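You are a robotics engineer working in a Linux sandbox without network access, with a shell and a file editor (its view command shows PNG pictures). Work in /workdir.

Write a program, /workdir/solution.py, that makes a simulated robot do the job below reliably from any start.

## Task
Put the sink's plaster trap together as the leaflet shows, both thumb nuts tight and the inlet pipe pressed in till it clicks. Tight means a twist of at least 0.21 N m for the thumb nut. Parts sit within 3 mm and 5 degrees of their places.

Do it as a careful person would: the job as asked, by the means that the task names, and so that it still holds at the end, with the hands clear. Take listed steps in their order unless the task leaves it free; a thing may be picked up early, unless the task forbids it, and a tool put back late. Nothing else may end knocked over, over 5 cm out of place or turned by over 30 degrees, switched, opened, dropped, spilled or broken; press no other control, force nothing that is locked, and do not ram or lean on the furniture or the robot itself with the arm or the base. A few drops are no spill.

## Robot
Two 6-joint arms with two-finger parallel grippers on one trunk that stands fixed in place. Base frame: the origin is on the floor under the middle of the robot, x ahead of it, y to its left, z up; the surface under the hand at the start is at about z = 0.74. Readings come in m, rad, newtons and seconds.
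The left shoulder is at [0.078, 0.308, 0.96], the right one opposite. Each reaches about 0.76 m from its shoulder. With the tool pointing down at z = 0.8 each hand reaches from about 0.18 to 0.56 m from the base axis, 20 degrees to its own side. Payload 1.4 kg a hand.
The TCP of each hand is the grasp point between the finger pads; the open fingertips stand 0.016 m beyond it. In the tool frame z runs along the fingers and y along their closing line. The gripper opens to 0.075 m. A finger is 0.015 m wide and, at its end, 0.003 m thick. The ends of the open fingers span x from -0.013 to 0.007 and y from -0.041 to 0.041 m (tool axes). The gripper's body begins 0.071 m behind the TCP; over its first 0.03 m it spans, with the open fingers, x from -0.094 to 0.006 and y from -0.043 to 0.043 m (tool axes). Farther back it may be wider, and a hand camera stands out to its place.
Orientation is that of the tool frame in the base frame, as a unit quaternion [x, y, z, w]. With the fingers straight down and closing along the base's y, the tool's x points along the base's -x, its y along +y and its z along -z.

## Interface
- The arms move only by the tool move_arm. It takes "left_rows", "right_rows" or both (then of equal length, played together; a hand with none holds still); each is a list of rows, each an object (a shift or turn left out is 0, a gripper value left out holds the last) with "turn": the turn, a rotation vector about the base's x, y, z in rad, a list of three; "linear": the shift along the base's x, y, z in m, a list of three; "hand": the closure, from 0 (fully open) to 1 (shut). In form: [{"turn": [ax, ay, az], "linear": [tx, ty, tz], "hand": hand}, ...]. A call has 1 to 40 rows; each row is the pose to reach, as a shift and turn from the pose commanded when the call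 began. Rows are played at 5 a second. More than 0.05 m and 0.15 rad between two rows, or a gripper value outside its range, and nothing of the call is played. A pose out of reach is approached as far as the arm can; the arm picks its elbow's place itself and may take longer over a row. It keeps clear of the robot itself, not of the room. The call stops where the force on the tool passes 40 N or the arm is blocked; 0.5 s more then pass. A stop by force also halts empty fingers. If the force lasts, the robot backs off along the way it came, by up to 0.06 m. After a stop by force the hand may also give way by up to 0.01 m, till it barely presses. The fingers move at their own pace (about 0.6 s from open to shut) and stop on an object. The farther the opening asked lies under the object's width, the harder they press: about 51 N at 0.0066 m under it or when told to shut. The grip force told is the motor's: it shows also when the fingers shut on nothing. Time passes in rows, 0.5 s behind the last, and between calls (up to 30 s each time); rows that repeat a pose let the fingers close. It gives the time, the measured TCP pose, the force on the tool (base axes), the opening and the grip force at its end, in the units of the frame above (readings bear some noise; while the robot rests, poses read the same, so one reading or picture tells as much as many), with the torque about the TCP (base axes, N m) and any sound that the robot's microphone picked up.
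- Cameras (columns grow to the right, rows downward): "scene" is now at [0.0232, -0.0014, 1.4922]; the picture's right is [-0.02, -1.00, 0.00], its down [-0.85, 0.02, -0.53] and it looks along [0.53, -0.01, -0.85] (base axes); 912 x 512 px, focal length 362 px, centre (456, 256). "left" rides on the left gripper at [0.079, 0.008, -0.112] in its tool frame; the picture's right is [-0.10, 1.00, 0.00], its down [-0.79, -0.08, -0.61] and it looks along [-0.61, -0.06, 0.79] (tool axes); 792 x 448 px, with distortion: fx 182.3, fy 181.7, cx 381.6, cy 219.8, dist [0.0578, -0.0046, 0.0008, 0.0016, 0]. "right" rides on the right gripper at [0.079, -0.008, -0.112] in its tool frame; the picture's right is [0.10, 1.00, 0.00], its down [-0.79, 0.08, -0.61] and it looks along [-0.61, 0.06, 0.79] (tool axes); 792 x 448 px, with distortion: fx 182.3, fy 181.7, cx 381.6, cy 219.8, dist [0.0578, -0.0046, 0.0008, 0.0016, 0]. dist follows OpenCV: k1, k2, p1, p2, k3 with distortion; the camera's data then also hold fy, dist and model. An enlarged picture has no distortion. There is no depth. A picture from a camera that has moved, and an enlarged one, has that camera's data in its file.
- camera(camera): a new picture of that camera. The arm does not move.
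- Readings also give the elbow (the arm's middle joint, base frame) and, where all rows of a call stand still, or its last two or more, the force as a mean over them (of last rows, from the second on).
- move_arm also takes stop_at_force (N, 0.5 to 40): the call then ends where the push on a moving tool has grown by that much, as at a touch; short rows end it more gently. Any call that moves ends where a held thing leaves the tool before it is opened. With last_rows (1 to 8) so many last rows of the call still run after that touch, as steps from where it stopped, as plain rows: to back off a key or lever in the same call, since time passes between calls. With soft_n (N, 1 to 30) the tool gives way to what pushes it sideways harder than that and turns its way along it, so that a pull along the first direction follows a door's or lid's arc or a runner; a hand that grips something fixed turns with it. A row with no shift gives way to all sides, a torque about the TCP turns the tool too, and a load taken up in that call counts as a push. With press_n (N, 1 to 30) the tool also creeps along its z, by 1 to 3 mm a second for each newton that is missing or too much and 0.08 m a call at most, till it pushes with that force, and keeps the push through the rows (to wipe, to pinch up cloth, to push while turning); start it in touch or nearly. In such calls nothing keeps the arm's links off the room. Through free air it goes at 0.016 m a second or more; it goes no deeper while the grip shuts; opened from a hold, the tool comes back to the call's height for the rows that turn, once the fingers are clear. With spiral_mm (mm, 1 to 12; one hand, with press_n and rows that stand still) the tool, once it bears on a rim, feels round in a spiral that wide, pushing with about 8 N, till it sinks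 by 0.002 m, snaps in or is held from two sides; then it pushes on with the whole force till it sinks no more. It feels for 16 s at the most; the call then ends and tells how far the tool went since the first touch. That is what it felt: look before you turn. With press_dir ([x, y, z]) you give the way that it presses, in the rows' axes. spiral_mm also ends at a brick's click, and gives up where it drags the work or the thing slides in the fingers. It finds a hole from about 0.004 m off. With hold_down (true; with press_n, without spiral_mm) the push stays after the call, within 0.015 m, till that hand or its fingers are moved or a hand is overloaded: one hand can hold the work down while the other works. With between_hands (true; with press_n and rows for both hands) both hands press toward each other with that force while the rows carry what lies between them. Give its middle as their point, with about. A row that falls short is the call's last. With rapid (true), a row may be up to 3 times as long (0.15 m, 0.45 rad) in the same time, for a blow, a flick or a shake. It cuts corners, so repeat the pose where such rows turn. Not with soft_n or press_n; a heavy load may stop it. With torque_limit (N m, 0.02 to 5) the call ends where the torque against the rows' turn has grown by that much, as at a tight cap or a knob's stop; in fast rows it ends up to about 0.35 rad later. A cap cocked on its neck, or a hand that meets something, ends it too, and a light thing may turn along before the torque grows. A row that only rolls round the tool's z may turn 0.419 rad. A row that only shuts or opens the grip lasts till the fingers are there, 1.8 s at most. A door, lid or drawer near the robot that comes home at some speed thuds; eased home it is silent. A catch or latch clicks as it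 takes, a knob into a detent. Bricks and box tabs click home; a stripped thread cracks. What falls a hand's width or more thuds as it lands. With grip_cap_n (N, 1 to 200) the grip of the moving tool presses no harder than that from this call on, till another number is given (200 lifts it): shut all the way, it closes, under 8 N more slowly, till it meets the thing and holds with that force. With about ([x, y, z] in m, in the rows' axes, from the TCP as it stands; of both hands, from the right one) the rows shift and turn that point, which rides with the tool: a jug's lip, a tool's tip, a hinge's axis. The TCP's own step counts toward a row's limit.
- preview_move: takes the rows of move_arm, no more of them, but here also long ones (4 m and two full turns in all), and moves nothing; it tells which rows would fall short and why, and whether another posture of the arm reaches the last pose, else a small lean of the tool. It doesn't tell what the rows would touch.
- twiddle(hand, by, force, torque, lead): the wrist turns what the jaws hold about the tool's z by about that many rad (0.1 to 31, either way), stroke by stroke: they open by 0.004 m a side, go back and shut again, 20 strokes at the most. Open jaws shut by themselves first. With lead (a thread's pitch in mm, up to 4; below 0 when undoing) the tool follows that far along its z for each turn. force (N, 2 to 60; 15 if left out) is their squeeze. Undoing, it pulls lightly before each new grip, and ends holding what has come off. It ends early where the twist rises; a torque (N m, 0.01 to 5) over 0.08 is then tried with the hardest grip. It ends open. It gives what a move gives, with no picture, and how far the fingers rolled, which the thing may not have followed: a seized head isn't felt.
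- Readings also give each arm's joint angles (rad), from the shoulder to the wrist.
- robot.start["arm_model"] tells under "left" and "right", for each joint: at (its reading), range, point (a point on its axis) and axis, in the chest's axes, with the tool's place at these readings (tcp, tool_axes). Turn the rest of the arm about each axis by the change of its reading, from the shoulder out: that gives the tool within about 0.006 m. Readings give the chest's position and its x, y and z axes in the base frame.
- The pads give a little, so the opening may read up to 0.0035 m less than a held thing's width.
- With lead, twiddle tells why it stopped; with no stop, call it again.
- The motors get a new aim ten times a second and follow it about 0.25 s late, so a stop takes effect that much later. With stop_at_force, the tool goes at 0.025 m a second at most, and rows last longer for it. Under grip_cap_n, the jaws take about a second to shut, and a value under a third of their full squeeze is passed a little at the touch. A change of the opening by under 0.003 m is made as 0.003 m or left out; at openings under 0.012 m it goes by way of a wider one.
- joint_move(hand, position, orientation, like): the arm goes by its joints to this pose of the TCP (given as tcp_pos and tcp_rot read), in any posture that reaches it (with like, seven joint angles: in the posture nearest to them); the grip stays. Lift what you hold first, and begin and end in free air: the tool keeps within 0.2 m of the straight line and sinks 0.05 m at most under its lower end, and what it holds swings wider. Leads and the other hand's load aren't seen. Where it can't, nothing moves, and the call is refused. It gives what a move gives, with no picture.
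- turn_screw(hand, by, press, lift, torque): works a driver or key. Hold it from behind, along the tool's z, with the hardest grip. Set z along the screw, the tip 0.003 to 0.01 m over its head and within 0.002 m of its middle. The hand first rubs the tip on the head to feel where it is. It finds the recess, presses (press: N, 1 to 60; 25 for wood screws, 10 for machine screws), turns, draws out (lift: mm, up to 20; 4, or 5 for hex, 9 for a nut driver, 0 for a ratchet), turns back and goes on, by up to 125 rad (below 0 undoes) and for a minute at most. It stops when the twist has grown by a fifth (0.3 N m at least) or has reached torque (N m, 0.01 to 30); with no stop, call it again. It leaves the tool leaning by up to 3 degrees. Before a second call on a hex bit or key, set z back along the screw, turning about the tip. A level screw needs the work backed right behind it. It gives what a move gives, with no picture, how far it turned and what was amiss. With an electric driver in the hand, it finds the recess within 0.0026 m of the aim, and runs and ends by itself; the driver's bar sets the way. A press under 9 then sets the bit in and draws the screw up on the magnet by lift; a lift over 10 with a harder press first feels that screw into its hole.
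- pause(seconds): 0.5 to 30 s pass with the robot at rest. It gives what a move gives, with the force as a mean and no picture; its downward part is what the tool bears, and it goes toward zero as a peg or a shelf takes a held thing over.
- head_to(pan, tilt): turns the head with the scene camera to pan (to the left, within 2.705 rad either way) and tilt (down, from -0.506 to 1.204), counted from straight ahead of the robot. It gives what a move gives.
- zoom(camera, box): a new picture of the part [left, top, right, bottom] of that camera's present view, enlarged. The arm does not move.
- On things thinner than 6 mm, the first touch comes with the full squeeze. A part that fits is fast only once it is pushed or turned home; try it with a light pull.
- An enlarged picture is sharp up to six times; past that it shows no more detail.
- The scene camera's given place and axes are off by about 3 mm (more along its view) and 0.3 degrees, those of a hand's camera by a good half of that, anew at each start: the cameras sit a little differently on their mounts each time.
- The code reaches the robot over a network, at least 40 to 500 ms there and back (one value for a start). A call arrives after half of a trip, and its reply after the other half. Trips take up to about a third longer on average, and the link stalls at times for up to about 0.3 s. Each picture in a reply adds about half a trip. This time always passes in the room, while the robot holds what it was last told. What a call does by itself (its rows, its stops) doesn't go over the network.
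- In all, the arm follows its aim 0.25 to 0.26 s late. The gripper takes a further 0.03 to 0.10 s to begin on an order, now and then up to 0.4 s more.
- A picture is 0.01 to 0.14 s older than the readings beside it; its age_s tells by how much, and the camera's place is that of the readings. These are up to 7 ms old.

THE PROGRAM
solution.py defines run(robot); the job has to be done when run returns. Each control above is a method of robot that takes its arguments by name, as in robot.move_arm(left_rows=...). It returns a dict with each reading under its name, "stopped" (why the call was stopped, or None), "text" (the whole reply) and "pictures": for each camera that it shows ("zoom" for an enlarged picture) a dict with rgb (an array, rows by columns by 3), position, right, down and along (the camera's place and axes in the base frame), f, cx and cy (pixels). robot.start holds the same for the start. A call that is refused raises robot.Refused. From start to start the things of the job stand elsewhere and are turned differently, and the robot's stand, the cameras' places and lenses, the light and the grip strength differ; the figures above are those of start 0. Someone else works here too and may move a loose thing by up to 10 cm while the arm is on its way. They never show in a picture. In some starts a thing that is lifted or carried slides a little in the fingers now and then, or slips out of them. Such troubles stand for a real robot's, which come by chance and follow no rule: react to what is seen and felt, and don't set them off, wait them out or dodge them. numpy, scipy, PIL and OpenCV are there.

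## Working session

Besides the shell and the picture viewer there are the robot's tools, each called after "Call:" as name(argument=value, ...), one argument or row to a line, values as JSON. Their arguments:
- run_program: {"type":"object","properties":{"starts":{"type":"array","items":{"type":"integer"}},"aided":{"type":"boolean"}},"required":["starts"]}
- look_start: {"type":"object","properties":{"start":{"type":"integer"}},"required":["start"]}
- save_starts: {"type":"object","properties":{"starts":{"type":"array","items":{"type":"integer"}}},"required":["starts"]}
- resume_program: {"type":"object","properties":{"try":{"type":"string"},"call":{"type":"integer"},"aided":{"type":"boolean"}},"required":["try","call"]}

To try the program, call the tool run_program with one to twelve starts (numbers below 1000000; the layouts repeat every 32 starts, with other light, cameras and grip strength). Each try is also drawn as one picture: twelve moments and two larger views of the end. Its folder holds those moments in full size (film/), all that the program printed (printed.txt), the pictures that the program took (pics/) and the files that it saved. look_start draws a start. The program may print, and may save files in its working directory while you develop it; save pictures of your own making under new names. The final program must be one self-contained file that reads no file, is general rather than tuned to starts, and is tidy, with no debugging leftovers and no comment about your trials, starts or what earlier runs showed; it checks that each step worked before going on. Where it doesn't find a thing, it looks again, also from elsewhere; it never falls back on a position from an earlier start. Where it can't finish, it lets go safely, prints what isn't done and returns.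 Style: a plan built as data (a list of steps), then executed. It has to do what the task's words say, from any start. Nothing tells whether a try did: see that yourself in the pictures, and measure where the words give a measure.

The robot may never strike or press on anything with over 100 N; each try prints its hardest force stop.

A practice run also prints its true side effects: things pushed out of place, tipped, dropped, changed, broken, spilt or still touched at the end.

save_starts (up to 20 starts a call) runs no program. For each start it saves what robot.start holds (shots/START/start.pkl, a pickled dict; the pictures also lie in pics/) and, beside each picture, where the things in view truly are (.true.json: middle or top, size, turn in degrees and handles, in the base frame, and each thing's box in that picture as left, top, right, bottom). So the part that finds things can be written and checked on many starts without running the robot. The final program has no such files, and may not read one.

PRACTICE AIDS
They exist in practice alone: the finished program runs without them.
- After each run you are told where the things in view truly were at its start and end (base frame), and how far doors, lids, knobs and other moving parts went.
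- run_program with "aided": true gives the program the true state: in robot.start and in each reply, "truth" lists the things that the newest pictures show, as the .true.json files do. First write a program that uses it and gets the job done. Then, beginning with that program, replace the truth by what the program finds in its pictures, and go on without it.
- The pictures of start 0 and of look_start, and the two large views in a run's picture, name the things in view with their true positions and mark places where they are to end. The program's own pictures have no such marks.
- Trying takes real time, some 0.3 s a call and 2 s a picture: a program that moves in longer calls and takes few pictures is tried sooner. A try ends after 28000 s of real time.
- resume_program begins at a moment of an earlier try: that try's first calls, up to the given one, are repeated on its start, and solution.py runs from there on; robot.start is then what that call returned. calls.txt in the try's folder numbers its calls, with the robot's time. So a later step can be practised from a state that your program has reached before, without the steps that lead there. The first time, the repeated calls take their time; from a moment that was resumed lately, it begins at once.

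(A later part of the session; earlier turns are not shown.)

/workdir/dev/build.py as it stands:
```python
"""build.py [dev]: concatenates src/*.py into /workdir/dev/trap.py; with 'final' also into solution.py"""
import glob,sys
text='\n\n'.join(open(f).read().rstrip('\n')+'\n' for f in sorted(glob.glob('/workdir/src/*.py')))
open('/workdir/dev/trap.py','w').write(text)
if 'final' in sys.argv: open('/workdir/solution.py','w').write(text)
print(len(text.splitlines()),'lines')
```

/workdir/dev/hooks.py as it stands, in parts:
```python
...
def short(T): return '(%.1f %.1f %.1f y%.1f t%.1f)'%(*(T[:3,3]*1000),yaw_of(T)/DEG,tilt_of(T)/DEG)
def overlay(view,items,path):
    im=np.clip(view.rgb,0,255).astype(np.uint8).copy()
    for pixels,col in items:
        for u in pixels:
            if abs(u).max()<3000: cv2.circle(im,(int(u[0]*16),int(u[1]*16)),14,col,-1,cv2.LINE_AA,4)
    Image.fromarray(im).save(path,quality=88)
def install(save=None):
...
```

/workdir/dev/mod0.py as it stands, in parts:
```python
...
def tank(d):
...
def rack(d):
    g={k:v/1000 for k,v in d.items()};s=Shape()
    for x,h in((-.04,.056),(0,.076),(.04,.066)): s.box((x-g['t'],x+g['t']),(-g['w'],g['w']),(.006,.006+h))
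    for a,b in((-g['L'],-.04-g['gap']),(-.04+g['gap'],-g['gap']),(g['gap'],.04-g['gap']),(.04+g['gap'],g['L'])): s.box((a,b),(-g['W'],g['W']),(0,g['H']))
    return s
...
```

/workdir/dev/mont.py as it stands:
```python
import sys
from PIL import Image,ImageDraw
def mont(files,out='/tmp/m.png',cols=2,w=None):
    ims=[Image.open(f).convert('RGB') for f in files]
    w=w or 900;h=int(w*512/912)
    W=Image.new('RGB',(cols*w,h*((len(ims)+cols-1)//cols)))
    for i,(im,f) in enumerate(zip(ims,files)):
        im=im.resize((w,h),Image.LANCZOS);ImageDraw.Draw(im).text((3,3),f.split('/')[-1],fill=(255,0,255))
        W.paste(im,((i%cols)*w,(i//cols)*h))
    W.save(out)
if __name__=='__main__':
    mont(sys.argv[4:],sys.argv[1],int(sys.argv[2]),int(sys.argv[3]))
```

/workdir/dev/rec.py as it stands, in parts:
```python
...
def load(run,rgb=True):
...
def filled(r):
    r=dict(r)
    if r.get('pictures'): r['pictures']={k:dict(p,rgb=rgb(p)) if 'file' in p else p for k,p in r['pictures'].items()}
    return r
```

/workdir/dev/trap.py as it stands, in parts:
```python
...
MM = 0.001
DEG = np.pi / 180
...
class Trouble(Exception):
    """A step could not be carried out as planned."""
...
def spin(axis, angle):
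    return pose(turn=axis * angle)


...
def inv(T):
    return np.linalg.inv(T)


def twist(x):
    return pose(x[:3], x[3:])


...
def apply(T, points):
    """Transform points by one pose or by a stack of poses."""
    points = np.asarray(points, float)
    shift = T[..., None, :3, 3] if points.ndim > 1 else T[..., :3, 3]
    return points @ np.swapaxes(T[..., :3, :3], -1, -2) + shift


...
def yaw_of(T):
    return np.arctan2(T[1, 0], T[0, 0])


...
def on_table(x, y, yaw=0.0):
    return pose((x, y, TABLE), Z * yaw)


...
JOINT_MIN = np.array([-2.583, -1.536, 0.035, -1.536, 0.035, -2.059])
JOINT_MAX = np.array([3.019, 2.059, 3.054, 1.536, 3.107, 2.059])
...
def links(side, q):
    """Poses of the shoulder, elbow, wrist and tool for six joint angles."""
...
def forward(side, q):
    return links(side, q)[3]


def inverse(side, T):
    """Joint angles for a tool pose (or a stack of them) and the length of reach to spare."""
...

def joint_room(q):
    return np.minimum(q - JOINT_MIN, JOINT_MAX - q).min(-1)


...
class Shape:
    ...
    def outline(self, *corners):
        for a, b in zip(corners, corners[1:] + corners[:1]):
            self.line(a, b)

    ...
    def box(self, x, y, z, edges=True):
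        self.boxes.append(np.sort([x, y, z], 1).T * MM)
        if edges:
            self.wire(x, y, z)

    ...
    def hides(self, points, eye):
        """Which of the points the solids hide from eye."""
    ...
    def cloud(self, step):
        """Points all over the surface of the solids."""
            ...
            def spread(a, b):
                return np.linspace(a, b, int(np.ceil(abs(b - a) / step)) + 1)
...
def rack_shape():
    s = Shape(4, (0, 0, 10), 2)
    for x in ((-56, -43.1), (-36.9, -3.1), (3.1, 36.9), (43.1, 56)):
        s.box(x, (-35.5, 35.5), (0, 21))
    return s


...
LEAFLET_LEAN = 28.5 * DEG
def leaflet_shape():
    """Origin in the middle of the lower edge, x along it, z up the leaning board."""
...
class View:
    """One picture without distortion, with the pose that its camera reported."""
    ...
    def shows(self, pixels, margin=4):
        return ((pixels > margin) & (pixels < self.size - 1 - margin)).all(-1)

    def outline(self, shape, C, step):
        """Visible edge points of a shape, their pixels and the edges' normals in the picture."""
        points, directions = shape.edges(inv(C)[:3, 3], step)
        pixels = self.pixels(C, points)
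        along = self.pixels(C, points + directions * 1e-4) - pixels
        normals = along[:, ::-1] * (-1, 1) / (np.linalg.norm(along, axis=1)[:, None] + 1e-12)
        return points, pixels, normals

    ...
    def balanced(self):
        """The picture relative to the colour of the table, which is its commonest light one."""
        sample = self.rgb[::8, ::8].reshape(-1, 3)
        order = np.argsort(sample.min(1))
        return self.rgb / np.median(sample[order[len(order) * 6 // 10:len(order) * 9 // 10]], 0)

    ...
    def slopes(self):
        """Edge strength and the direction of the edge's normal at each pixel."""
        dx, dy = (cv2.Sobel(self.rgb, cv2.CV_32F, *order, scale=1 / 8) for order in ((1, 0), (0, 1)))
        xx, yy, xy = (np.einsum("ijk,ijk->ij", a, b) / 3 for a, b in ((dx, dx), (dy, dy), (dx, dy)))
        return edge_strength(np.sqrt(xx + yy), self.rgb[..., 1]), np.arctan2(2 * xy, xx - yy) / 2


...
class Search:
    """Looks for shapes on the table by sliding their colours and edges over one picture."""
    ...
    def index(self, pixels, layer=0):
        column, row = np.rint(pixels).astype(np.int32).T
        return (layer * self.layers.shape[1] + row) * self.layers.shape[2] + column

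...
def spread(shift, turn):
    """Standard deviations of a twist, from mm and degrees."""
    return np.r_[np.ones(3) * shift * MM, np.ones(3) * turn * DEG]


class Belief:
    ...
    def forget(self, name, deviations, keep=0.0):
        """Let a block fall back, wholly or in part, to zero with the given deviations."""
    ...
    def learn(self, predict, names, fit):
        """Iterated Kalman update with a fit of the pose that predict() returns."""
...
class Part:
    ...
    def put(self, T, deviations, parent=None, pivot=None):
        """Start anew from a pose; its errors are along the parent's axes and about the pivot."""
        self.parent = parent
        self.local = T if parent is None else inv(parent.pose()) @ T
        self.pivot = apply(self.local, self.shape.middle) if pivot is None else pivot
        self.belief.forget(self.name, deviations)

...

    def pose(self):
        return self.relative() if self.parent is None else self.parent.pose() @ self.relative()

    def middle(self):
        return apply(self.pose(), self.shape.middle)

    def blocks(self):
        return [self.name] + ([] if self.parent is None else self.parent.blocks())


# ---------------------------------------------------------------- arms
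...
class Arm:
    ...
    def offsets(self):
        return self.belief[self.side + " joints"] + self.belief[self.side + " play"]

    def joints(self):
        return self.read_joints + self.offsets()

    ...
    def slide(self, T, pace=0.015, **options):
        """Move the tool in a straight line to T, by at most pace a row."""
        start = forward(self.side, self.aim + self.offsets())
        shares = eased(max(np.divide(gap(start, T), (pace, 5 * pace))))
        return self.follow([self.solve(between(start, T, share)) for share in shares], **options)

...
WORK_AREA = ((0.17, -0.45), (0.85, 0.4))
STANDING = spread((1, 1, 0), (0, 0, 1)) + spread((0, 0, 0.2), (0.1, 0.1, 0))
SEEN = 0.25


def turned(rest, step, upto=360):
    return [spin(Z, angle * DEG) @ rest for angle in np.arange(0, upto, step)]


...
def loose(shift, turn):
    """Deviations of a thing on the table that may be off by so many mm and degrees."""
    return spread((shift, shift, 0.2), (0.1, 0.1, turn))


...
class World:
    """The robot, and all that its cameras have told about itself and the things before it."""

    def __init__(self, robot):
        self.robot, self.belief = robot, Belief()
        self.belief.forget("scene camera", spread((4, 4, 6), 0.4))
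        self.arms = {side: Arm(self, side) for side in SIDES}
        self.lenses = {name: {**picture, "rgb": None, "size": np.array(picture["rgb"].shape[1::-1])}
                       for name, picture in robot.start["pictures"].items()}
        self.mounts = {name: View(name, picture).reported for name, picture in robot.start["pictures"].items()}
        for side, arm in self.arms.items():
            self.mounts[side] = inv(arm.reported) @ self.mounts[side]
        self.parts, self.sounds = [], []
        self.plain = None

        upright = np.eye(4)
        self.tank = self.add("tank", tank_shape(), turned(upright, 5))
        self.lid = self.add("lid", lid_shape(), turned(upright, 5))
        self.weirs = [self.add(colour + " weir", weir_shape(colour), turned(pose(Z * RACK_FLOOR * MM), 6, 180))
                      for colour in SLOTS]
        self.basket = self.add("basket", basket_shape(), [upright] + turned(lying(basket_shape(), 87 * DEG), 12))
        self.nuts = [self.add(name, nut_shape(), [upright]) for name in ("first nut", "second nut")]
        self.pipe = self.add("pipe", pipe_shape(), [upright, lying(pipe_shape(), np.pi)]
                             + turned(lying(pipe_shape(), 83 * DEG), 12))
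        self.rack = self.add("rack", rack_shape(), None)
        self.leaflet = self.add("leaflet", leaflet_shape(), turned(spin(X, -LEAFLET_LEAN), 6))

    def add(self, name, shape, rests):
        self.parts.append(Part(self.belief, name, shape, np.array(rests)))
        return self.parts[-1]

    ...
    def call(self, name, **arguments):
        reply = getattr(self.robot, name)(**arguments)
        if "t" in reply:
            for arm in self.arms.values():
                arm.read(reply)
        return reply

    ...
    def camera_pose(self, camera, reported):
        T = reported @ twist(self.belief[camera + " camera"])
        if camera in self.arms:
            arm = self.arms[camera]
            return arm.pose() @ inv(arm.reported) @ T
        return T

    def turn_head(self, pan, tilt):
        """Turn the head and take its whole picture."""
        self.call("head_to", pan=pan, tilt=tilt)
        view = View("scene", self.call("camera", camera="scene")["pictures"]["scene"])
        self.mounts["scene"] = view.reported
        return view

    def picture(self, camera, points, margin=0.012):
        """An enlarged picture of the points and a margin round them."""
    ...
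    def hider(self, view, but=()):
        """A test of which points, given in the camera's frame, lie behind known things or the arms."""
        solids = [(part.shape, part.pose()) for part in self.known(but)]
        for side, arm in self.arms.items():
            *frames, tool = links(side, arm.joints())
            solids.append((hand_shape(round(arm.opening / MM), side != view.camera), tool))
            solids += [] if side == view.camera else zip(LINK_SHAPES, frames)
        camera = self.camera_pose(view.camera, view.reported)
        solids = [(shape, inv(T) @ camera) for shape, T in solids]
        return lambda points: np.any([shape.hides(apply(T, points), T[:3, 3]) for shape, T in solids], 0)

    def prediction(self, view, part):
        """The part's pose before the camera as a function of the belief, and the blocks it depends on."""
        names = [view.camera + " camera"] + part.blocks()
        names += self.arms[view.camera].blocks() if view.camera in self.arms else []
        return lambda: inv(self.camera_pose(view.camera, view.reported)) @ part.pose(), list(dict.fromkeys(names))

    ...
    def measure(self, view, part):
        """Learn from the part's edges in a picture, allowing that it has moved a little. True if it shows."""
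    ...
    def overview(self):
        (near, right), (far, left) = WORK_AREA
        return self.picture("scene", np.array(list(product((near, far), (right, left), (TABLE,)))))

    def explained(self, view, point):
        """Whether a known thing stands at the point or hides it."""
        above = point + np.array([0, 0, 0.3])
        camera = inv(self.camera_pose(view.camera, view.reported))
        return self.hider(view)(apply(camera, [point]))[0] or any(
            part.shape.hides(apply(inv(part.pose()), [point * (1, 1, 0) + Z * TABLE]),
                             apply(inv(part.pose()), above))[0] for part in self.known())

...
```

View /tmp/m.png

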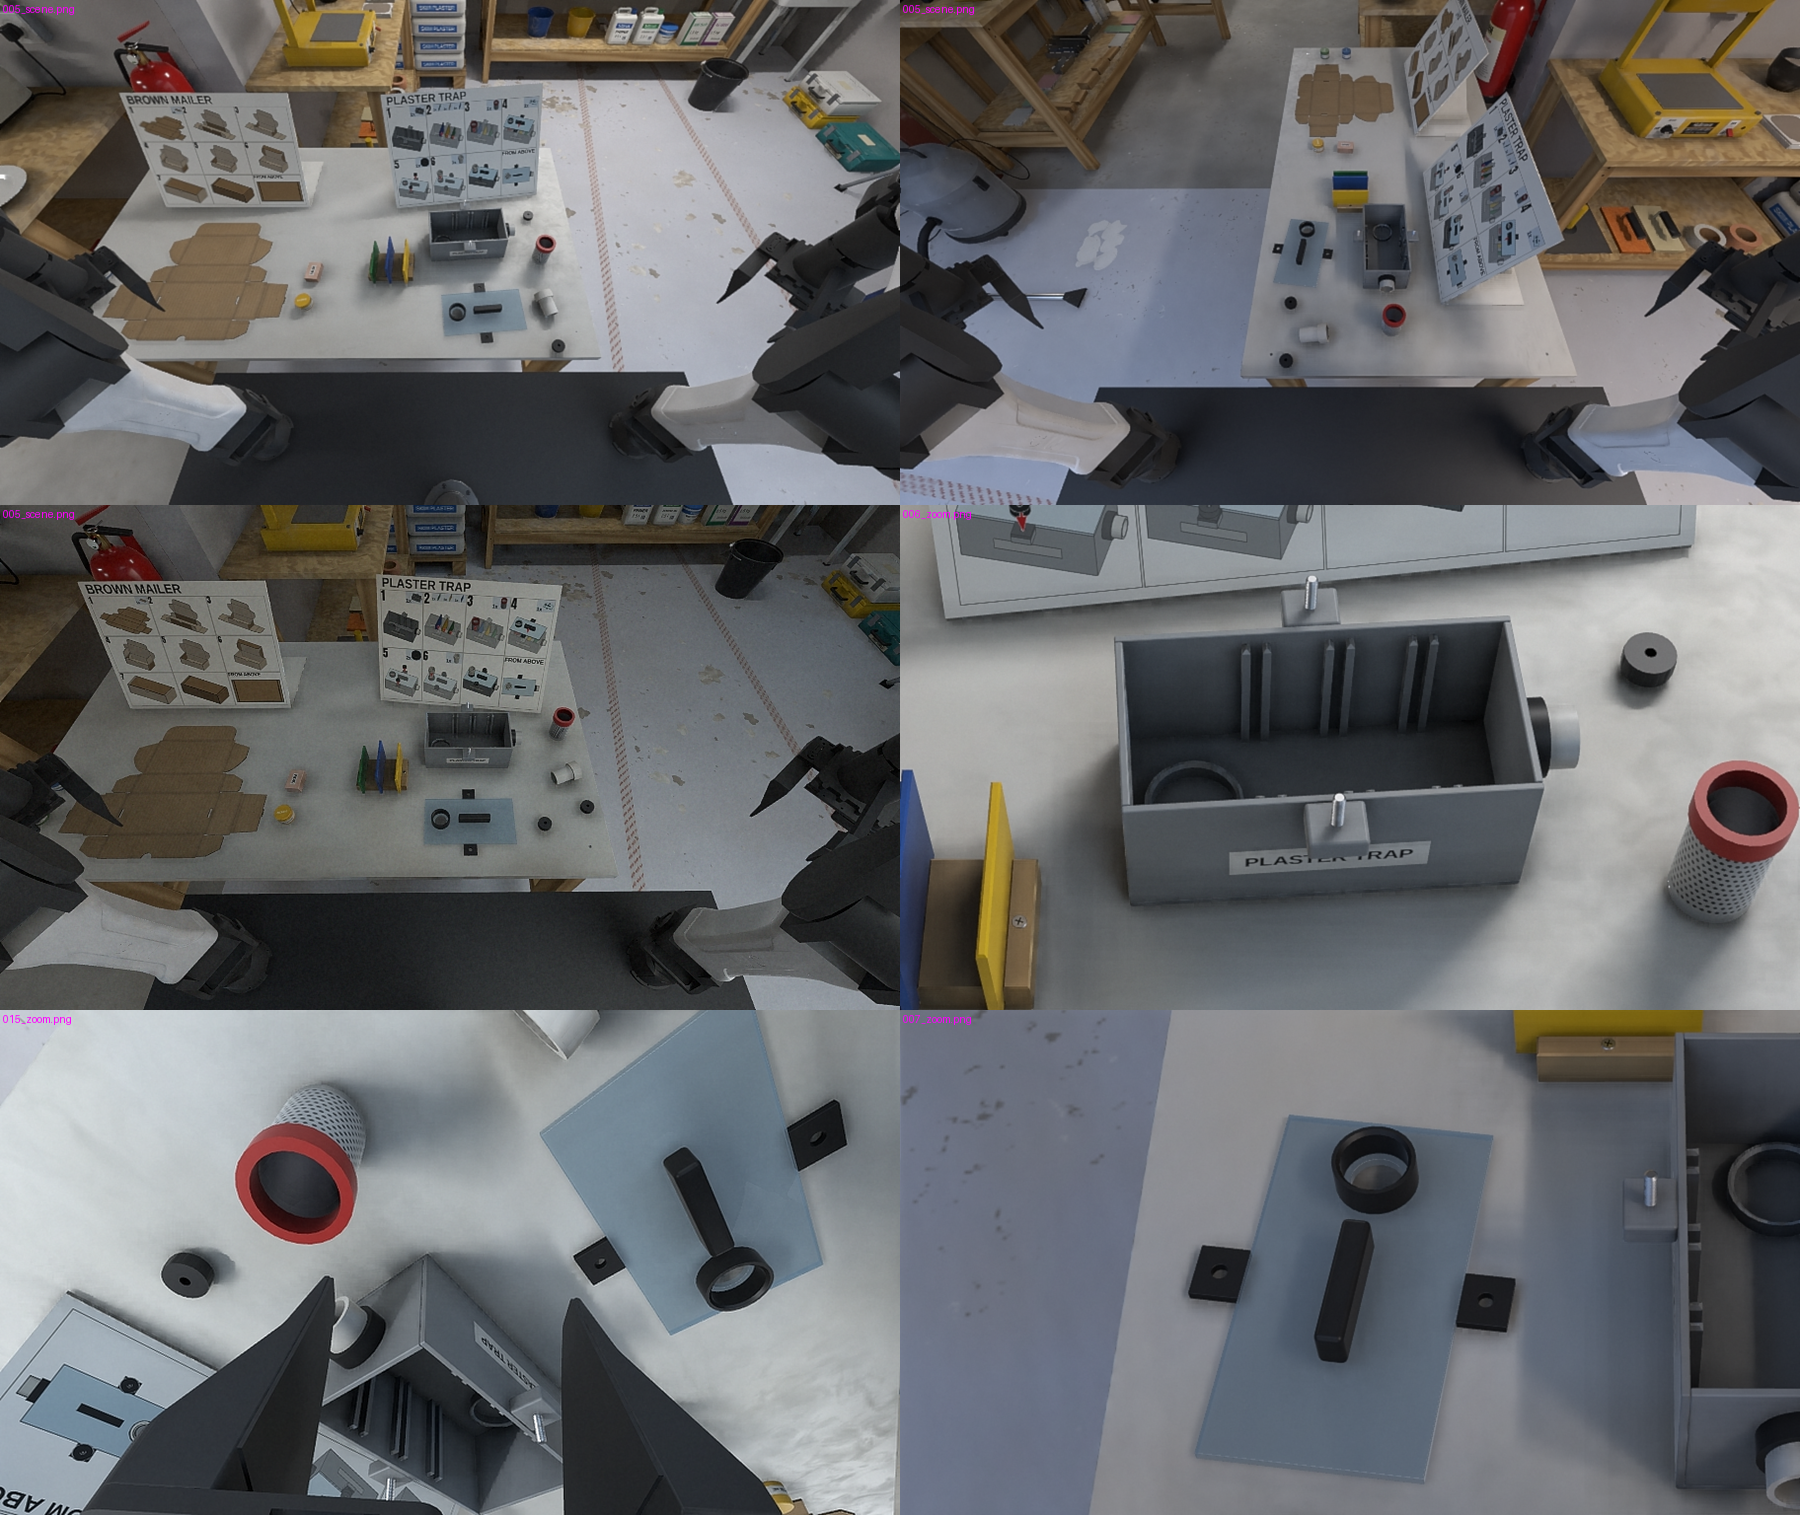

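```bash
cd /workdir && rm /tmp/m.png; python3 dev/mont.py /tmp/m.png 2 700 runs/013_start2/ov/o0006.jpg runs/013_start2/ov/o0010.jpg runs/013_start2/ov/o0023.jpg runs/013_start2/ov/o0021.jpg
```

```text
(no output)
```

View /tmp/m.png

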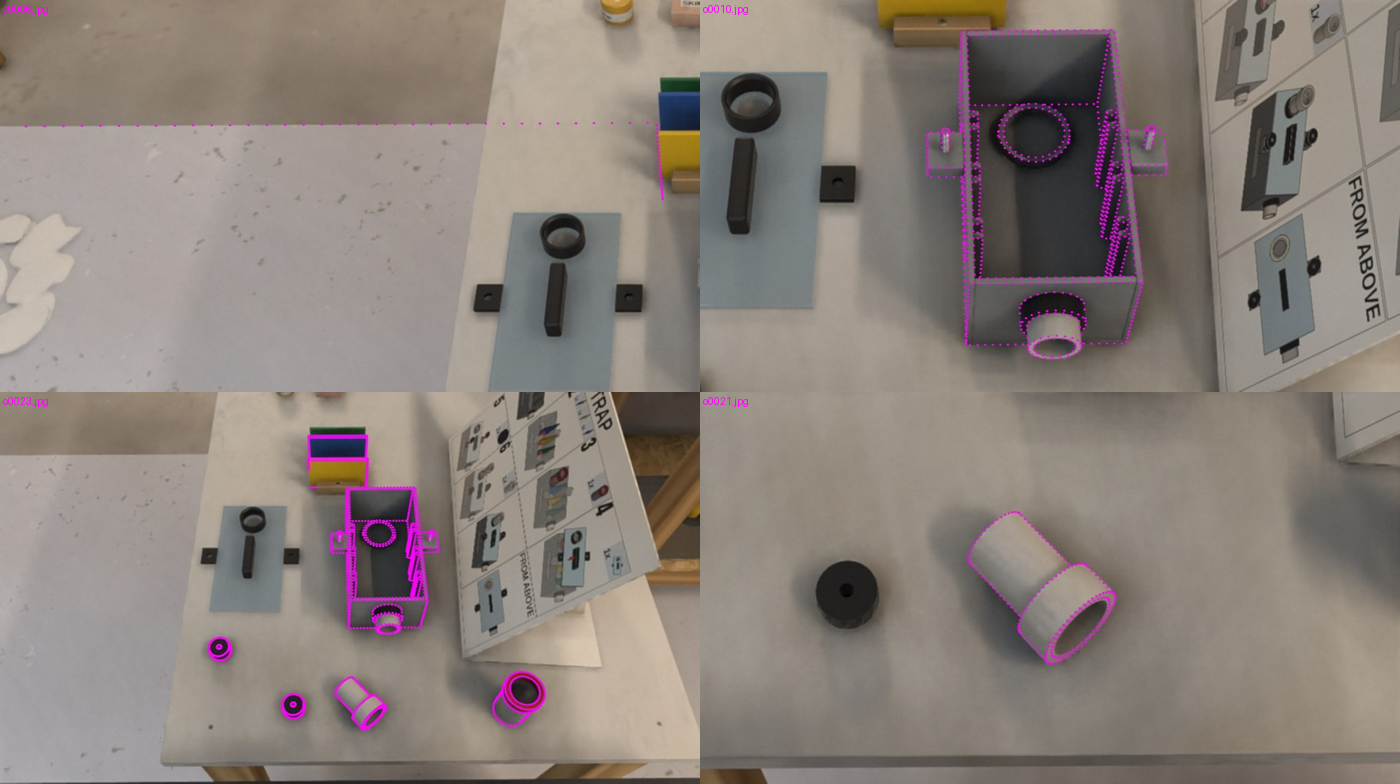

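```bash
cd /workdir && python3 - <<'E'
s=open('/workdir/src/e_arm.py').read()
s=s.replace('''    def pose(self):
        return forward(self.side, self.joints())

    def blocks(self):
        return [self.side + " joints", self.side + " play"]

    def solve(self, T):
        q, spare = inverse(self.side, T)
        if spare < 1 * MM or joint_room(q - self.offsets()) < 0.01:
''','''    def links(self, q):
        return twist(self.belief["base"]) @ links(self.side, q)

    def pose(self):
        return self.links(self.joints())[3]

    def blocks(self):
        return ["base", self.side + " joints", self.side + " play"]

    def reach(self, T):
        """Joint angles for tool poses, the reach to spare and the room left to the joints' ends."""
        q, spare = inverse(self.side, inv(twist(self.belief["base"])) @ T)
        read = q - self.offsets()
        return q, spare, np.minimum(read - JOINT_MIN, JOINT_MAX - read).min(-1)

    def solve(self, T):
        q, spare, room = self.reach(T)
        if spare < 1 * MM or room < 0.01:
''')
s=s.replace("start = forward(self.side, self.aim + self.offsets())","start = self.links(self.aim + self.offsets())[3]")
open('/workdir/src/e_arm.py','w').write(s)
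s=open('/workdir/src/a_geometry.py').read()
s=s[:s.index("\n\ndef joint_room")]
open('/workdir/src/a_geometry.py','w').write(s)

s=open('/workdir/src/f_world.py').read()
s=s.replace('''STANDING = spread((1, 1, 0), (0, 0, 1)) + spread((0, 0, 0.2), (0.1, 0.1, 0))
''','''MIDDLE = on_table(0.45, 0)
''')
s=s.replace('''        self.belief.forget("scene camera", spread((4, 4, 6), 0.4))
''','''        self.belief.forget("scene camera", spread((0, 0, 6), (0.35, 0.35, 0)))
        self.belief.forget("base", spread((8, 8, 1), (0.02, 0.02, 0.3)))
''')
s=s.replace('''    """The robot, and all that its cameras have told about itself and the things before it."""''','''    """The robot, and all that its cameras have told about itself and the things before it.

    Places are those that the scene camera sees, once it has been levelled on the table.
    """''')
s=s.replace('''        T = reported @ twist(self.belief[camera + " camera"])
        if camera in self.arms:
            arm = self.arms[camera]
            return arm.pose() @ inv(arm.reported) @ T
        return T
''','''        error = twist(self.belief[camera + " camera"])
        if camera in self.arms:
            arm = self.arms[camera]
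            return arm.pose() @ inv(arm.reported) @ reported @ error
        return MIDDLE @ error @ inv(MIDDLE) @ reported
''')
s=s.replace("*frames, tool = links(side, arm.joints())","*frames, tool = arm.links(arm.joints())")
s=s.replace('''        self.rack = self.add("rack", rack_shape(), None)
        self.leaflet = self.add("leaflet", leaflet_shape(), turned(spin(X, -LEAFLET_LEAN), 6))
''','''        self.loose_parts = list(self.parts)
        self.rack = self.add("rack", rack_shape(), [])
        self.leaflet = self.add("leaflet", leaflet_shape(), [])
''')
s=s.replace("self.plain = None\n","self.table = self.clutter = None\n")
s=s[:s.index("    def explained")]+'''    def explained(self, view, part, T):
        """Whether known things stand where the part would be at T, or would hide it."""
        marks = apply(inv(self.camera_pose(view.camera, view.reported)) @ T, np.vstack(list(part.shape.marks.values())))
        foot = apply(T, part.shape.middle) * (1, 1, 0) + Z * (TABLE + MM)
        others = [(other.shape, inv(other.pose())) for other in self.known([self.rack])]
        return self.hider(view)(marks).mean() > 0.85 or any(
            shape.hides(apply(back, [foot]), apply(back, foot + Z))[0] for shape, back in others)

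    def adopt(self, view, part, T, fit):
        """Take a part to be where a fit has shown it."""
        part.put(T, loose(30, 20))
        self.belief.learn(*self.prediction(view, part), fit)

    def find(self, search, part):
        """Try the likeliest poses in close pictures and keep the best, if any bears out."""
        part.local, best = None, None
        candidates = [(score, T) for score, T in search.candidates(part.shape, part.rests, 14)
                      if not self.explained(search.view, part, T)][:4]
        for score, T in candidates:
            if best and (score < 0.7 * candidates[0][0] or (best[2].support > 0.48 and part.shape.symmetry > 1)):
                break
            part.put(T, loose(search.cell / MM, 4))
            view = self.picture(search.view.camera, apply(T, part.shape.cloud(0.02)), 0.02)
            fit = self.fit(view, part)
            if fit and fit.shown > 0.25 and fit.support > (best[2].support if best else FOUND):
                best = view, T, fit
        part.local = None
        if best:
            self.adopt(best[0], part, *best[1:])

    def search(self, view, region=WORK_AREA, cell=3 * MM):
        return Search(view, self.camera_pose(view.camera, view.reported), region, cell)

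    def find_fixtures(self, wide_view):
        """The rack is where the weirs stand in it, and the leaflet stands behind the tank."""
        weirs = [weir for weir in self.weirs if weir.local is not None]
        T = on_table(*np.mean([weir.middle() for weir in weirs], 0)[:2], yaw_of(weirs[0].pose()))
        self.rack.put(T, loose(3, 1))
        view = self.picture("scene", apply(T, self.rack.shape.cloud(0.02)), 0.05)
        fit = self.fit(view, self.rack)
        if fit and fit.support > SEEN:
            self.adopt(view, self.rack, T, fit)
        behind = apply(self.tank.pose(), Y * 0.16)[:2]
        self.leaflet.rests = np.array([spin(Z, yaw_of(self.tank.pose()) + turn * DEG) @ spin(X, -LEAFLET_LEAN)
                                       for turn in range(-27, 28, 3)])
        self.find(self.search(wide_view, (behind - 0.135, behind + 0.135), 6 * MM), self.leaflet)

    def locate(self, view, parts):
        """Check loose parts in a picture, and search it for those that are not where they were."""
        missing = [part for part in parts if part.local is None or not self.measure(view, part)]
        for part in missing:
            part.local = None
        search = missing and self.search(view)
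        for part in missing:
            self.find(search, part)

    def find_table(self, view):
        """The table top: a rectangle square to the rack, grown from round the parts till it meets an edge."""
        frame = on_table(0, 0, yaw_of(self.rack.pose()))
        feet = apply(inv(frame), np.vstack([apply(part.pose(), part.shape.cloud(0.02)) for part in self.known()]))
        feet = feet[feet[:, 2] < 0.02, :2]
        bounds = np.array([feet.min(0), feet.max(0)])
        image, C = view.balanced(), inv(self.camera_pose(view.camera, view.reported)) @ frame
        grown = bounds.copy()
        for end, axis in product((0, 1), repeat=2):
            out = bounds[end, axis] + np.arange(-0.014, 0.15, 0.002) * (2 * end - 1)
            points = np.zeros((len(out), 120, 3))
            points[..., axis], points[..., 1 - axis] = out[:, None], np.linspace(*bounds[:, 1 - axis], 120)
            pixels = view.pixels(C, points).astype(np.float32)
            colours = cv2.remap(image, pixels, None, cv2.INTER_LINEAR, borderMode=cv2.BORDER_REPLICATE)
            step = np.percentile(np.abs(colours[3:] - colours[:-3]).max(2), 40, axis=1)
            unseen = view.shows(pixels[3:]).mean(1) < 0.5
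            grown[end, axis] = out[np.append((step > 0.03) | unseen, True).argmax()]
        self.table = frame, grown

    def on_top(self, points, margin=0.0):
        frame, (low, high) = self.table
        p = apply(inv(frame), points)[..., :2]
        return ((p > low + margin) & (p < high - margin)).all(-1)

    def find_clutter(self, view):
        """Spots of the table on which the picture shows something that is not a known part."""
        grid = np.stack(np.meshgrid(*(np.arange(low, high, 4 * MM) for low, high in zip(*WORK_AREA)),
                                    TABLE, indexing="ij"), -1)[:, :, 0]
        image = view.balanced()
        odd = (np.ptp(image, axis=2) > 0.2) | (image.max(2) < 0.35) | (view.slopes()[0] > 0.8)
        C = inv(self.camera_pose(view.camera, view.reported))
        odd = cv2.remap(cv2.blur(odd.astype(np.float32), (4, 4)), view.pixels(C, grid).astype(np.float32),
                        None, cv2.INTER_LINEAR) > 0.5
        odd &= self.on_top(grid, 0.012)
        near = ndimage.binary_dilation(odd, iterations=3)
        known = np.zeros_like(odd)
        known[near] = self.hider(view)(apply(C, grid[near]))
        self.clutter = grid[ndimage.binary_opening(odd & ~ndimage.binary_dilation(known, iterations=3), np.ones((2, 2)))]

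    def take_stock(self):
        """With the arms out of the way, bring the places of all loose things up to date."""
        view = self.overview()
        parts = [part for part in self.loose_parts if part.parent is None]
        if self.table is None:
            self.locate(view, [self.tank])
            self.locate(view, self.weirs)
            if self.tank.local is None or all(weir.local is None for weir in self.weirs):
                raise Trouble("the tank or the weirs are not to be seen")
            self.find_fixtures(View("scene", self.call("camera", camera="scene")["pictures"]["scene"]))
            parts = [part for part in parts if part.local is None]
        self.locate(view, parts)
        if self.table is None:
            self.find_table(view)
        self.find_clutter(view)
'''
s=s.replace("SEEN = 0.25\n","SEEN, FOUND = 0.25, 0.33\n")
s=s.replace('''        """Turn the head and take its whole picture."""
        self.call("head_to", pan=pan, tilt=tilt)
        view = View("scene", self.call("camera", camera="scene")["pictures"]["scene"])
        self.mounts["scene"] = view.reported
        return view
''','''        self.call("head_to", pan=pan, tilt=tilt)
        self.mounts["scene"] = self.wide_view().reported

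    def wide_view(self):
        return View("scene", self.call("camera", camera="scene")["pictures"]["scene"])
''').replace('''self.find_fixtures(View("scene", self.call("camera", camera="scene")["pictures"]["scene"]))''','self.find_fixtures(self.wide_view())')
open('/workdir/src/f_world.py','w').write(s)
E
cat > dev/fake.py <<'E'
"""A stand-in robot that serves crops of one logged overview, for testing the finding offline."""
import numpy as np,cv2,rec
class Fake:
    Refused=RuntimeError
    def __init__(s,run):
        L=rec.load(run);s.n=0
        pics=[(n,rec.filled(r)) for n,k,r in L[1:] if r.get('pictures')]
        s.wide=[r for n,r in pics if n=='camera'][0];s.over=[r for n,r in pics if n=='zoom'][0];s.truth=s.over.get('truth')
        s.start=dict([r for n,k,r in L if 't' in r][-1]);s.start['pictures']={c:dict(p,rgb=np.zeros((512,912,3) if c=='scene' else (448,792,3),np.uint8)) for c,p in L[0][2]['pictures'].items()}
    def head_to(s,**k): return s.start
    def camera(s,camera): s.n+=1;return s.wide
    def zoom(s,camera,box):
        s.n+=1;w=s.wide['pictures']['scene'];o=s.over['pictures']['zoom'];k=912/(box[2]-box[0])
        p=dict(w,f=w['f']*k,cx=(w['cx']-box[0])*k,cy=(w['cy']-box[1])*k)
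        def warp(q,mode):
            a=p['f']/q['f'];M=np.array([[a,0,p['cx']-.5-a*(q['cx']-.5)],[0,a,p['cy']-.5-a*(q['cy']-.5)]])
            return cv2.warpAffine(q['rgb'],M,(912,512),flags=cv2.INTER_CUBIC),cv2.warpAffine(np.ones((512,912),np.float32),M,(912,512))
        a,_=warp(w,0);b,m=warp(o,0);p['rgb']=np.where(m[...,None]>.99,b,a)
        return {'pictures':{'zoom':p}}
E
cat > dev/tstock.py <<'E'
import os;os.environ['OMP_NUM_THREADS']='1'
import sys,time,pickle,io,contextlib
from trap import *
import hooks,fake
from PIL import Image
hooks.install()
for run in sys.argv[1:]:
    f=fake.Fake('/workdir/runs/'+run);w=World(f);t=time.time();buf=io.StringIO()
    with contextlib.redirect_stdout(buf):
        w.turn_head(0,1);w.take_stock()
    open('/tmp/'+run+'.txt','w').write(buf.getvalue())
    print(run,'%.0fs'%(time.time()-t),'missing',[p.name for p in w.parts if p.local is None],'table',w.table[1].ravel()*1000,'clutter',len(w.clutter),'leaflet',w.leaflet.local is not None and hooks.short(w.leaflet.pose()))
    v=w.overview();C=inv(w.camera_pose('scene',v.reported));fr,(lo,hi)=w.table
    ring=np.vstack([np.linspace(a,b,80) for a,b in(([*lo,0],[lo[0],hi[1],0]),([*lo,0],[hi[0],lo[1],0]),([*hi,0],[lo[0],hi[1],0]),([*hi,0],[hi[0],lo[1],0]))])
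    hooks.overlay(v,[(v.outline(p.shape,C@p.pose(),.006)[1],(255,0,255)) for p in w.known()]+[(v.pixels(C@fr,ring),(0,255,0)),(v.pixels(C,w.clutter),(0,0,255))],'/tmp/'+run+'.jpg')
    w.robot=None;pickle.dump(w,open('/tmp/'+run+'.pkl','wb'))
E
python3 dev/build.py; cd dev; (python3 tstock.py 009_start{1,2,3,5} & python3 tstock.py 009_start{7,8,11,13}; wait); python3 mont.py /tmp/m.png 3 640 /tmp/009_start*.jpg
```

```text
1157 lines
009_start7 10s missing ['leaflet'] table [-284.6 -736.5  399.6 -328.3] clutter 0 leaflet False
009_start8 9s missing [] table [-226.5 -847.7  475.6 -327.4] clutter 0 leaflet (764.6 120.7 740.2 y-97.1 t28.6)
009_start11 9s missing [] table [ 214.8 -265.6  859.2  226.8] clutter 0 leaflet (517.8 -218.0 740.2 y-179.0 t28.7)
009_start13 11s missing ['leaflet'] table [-389.3 -854.3  295.5 -272. ] clutter 937 leaflet False
009_start1 9s missing [] table [-334.2 -847.7  385.8 -268.8] clutter 213 leaflet (688.8 36.7 740.4 y-100.1 t28.7)
009_start2 11s missing [] table [ 206.2 -248.6  865.4  220. ] clutter 0 leaflet (547.0 -187.5 739.9 y176.7 t28.5)
009_start3 11s missing ['leaflet'] table [-284.5 -734.6  347.3 -331. ] clutter 10 leaflet False
009_start5 12s missing ['second nut', 'pipe'] table [-334.2 -760.2  354.8 -222.2] clutter 362 leaflet (666.0 1.3 739.6 y-96.7 t28.3)
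```

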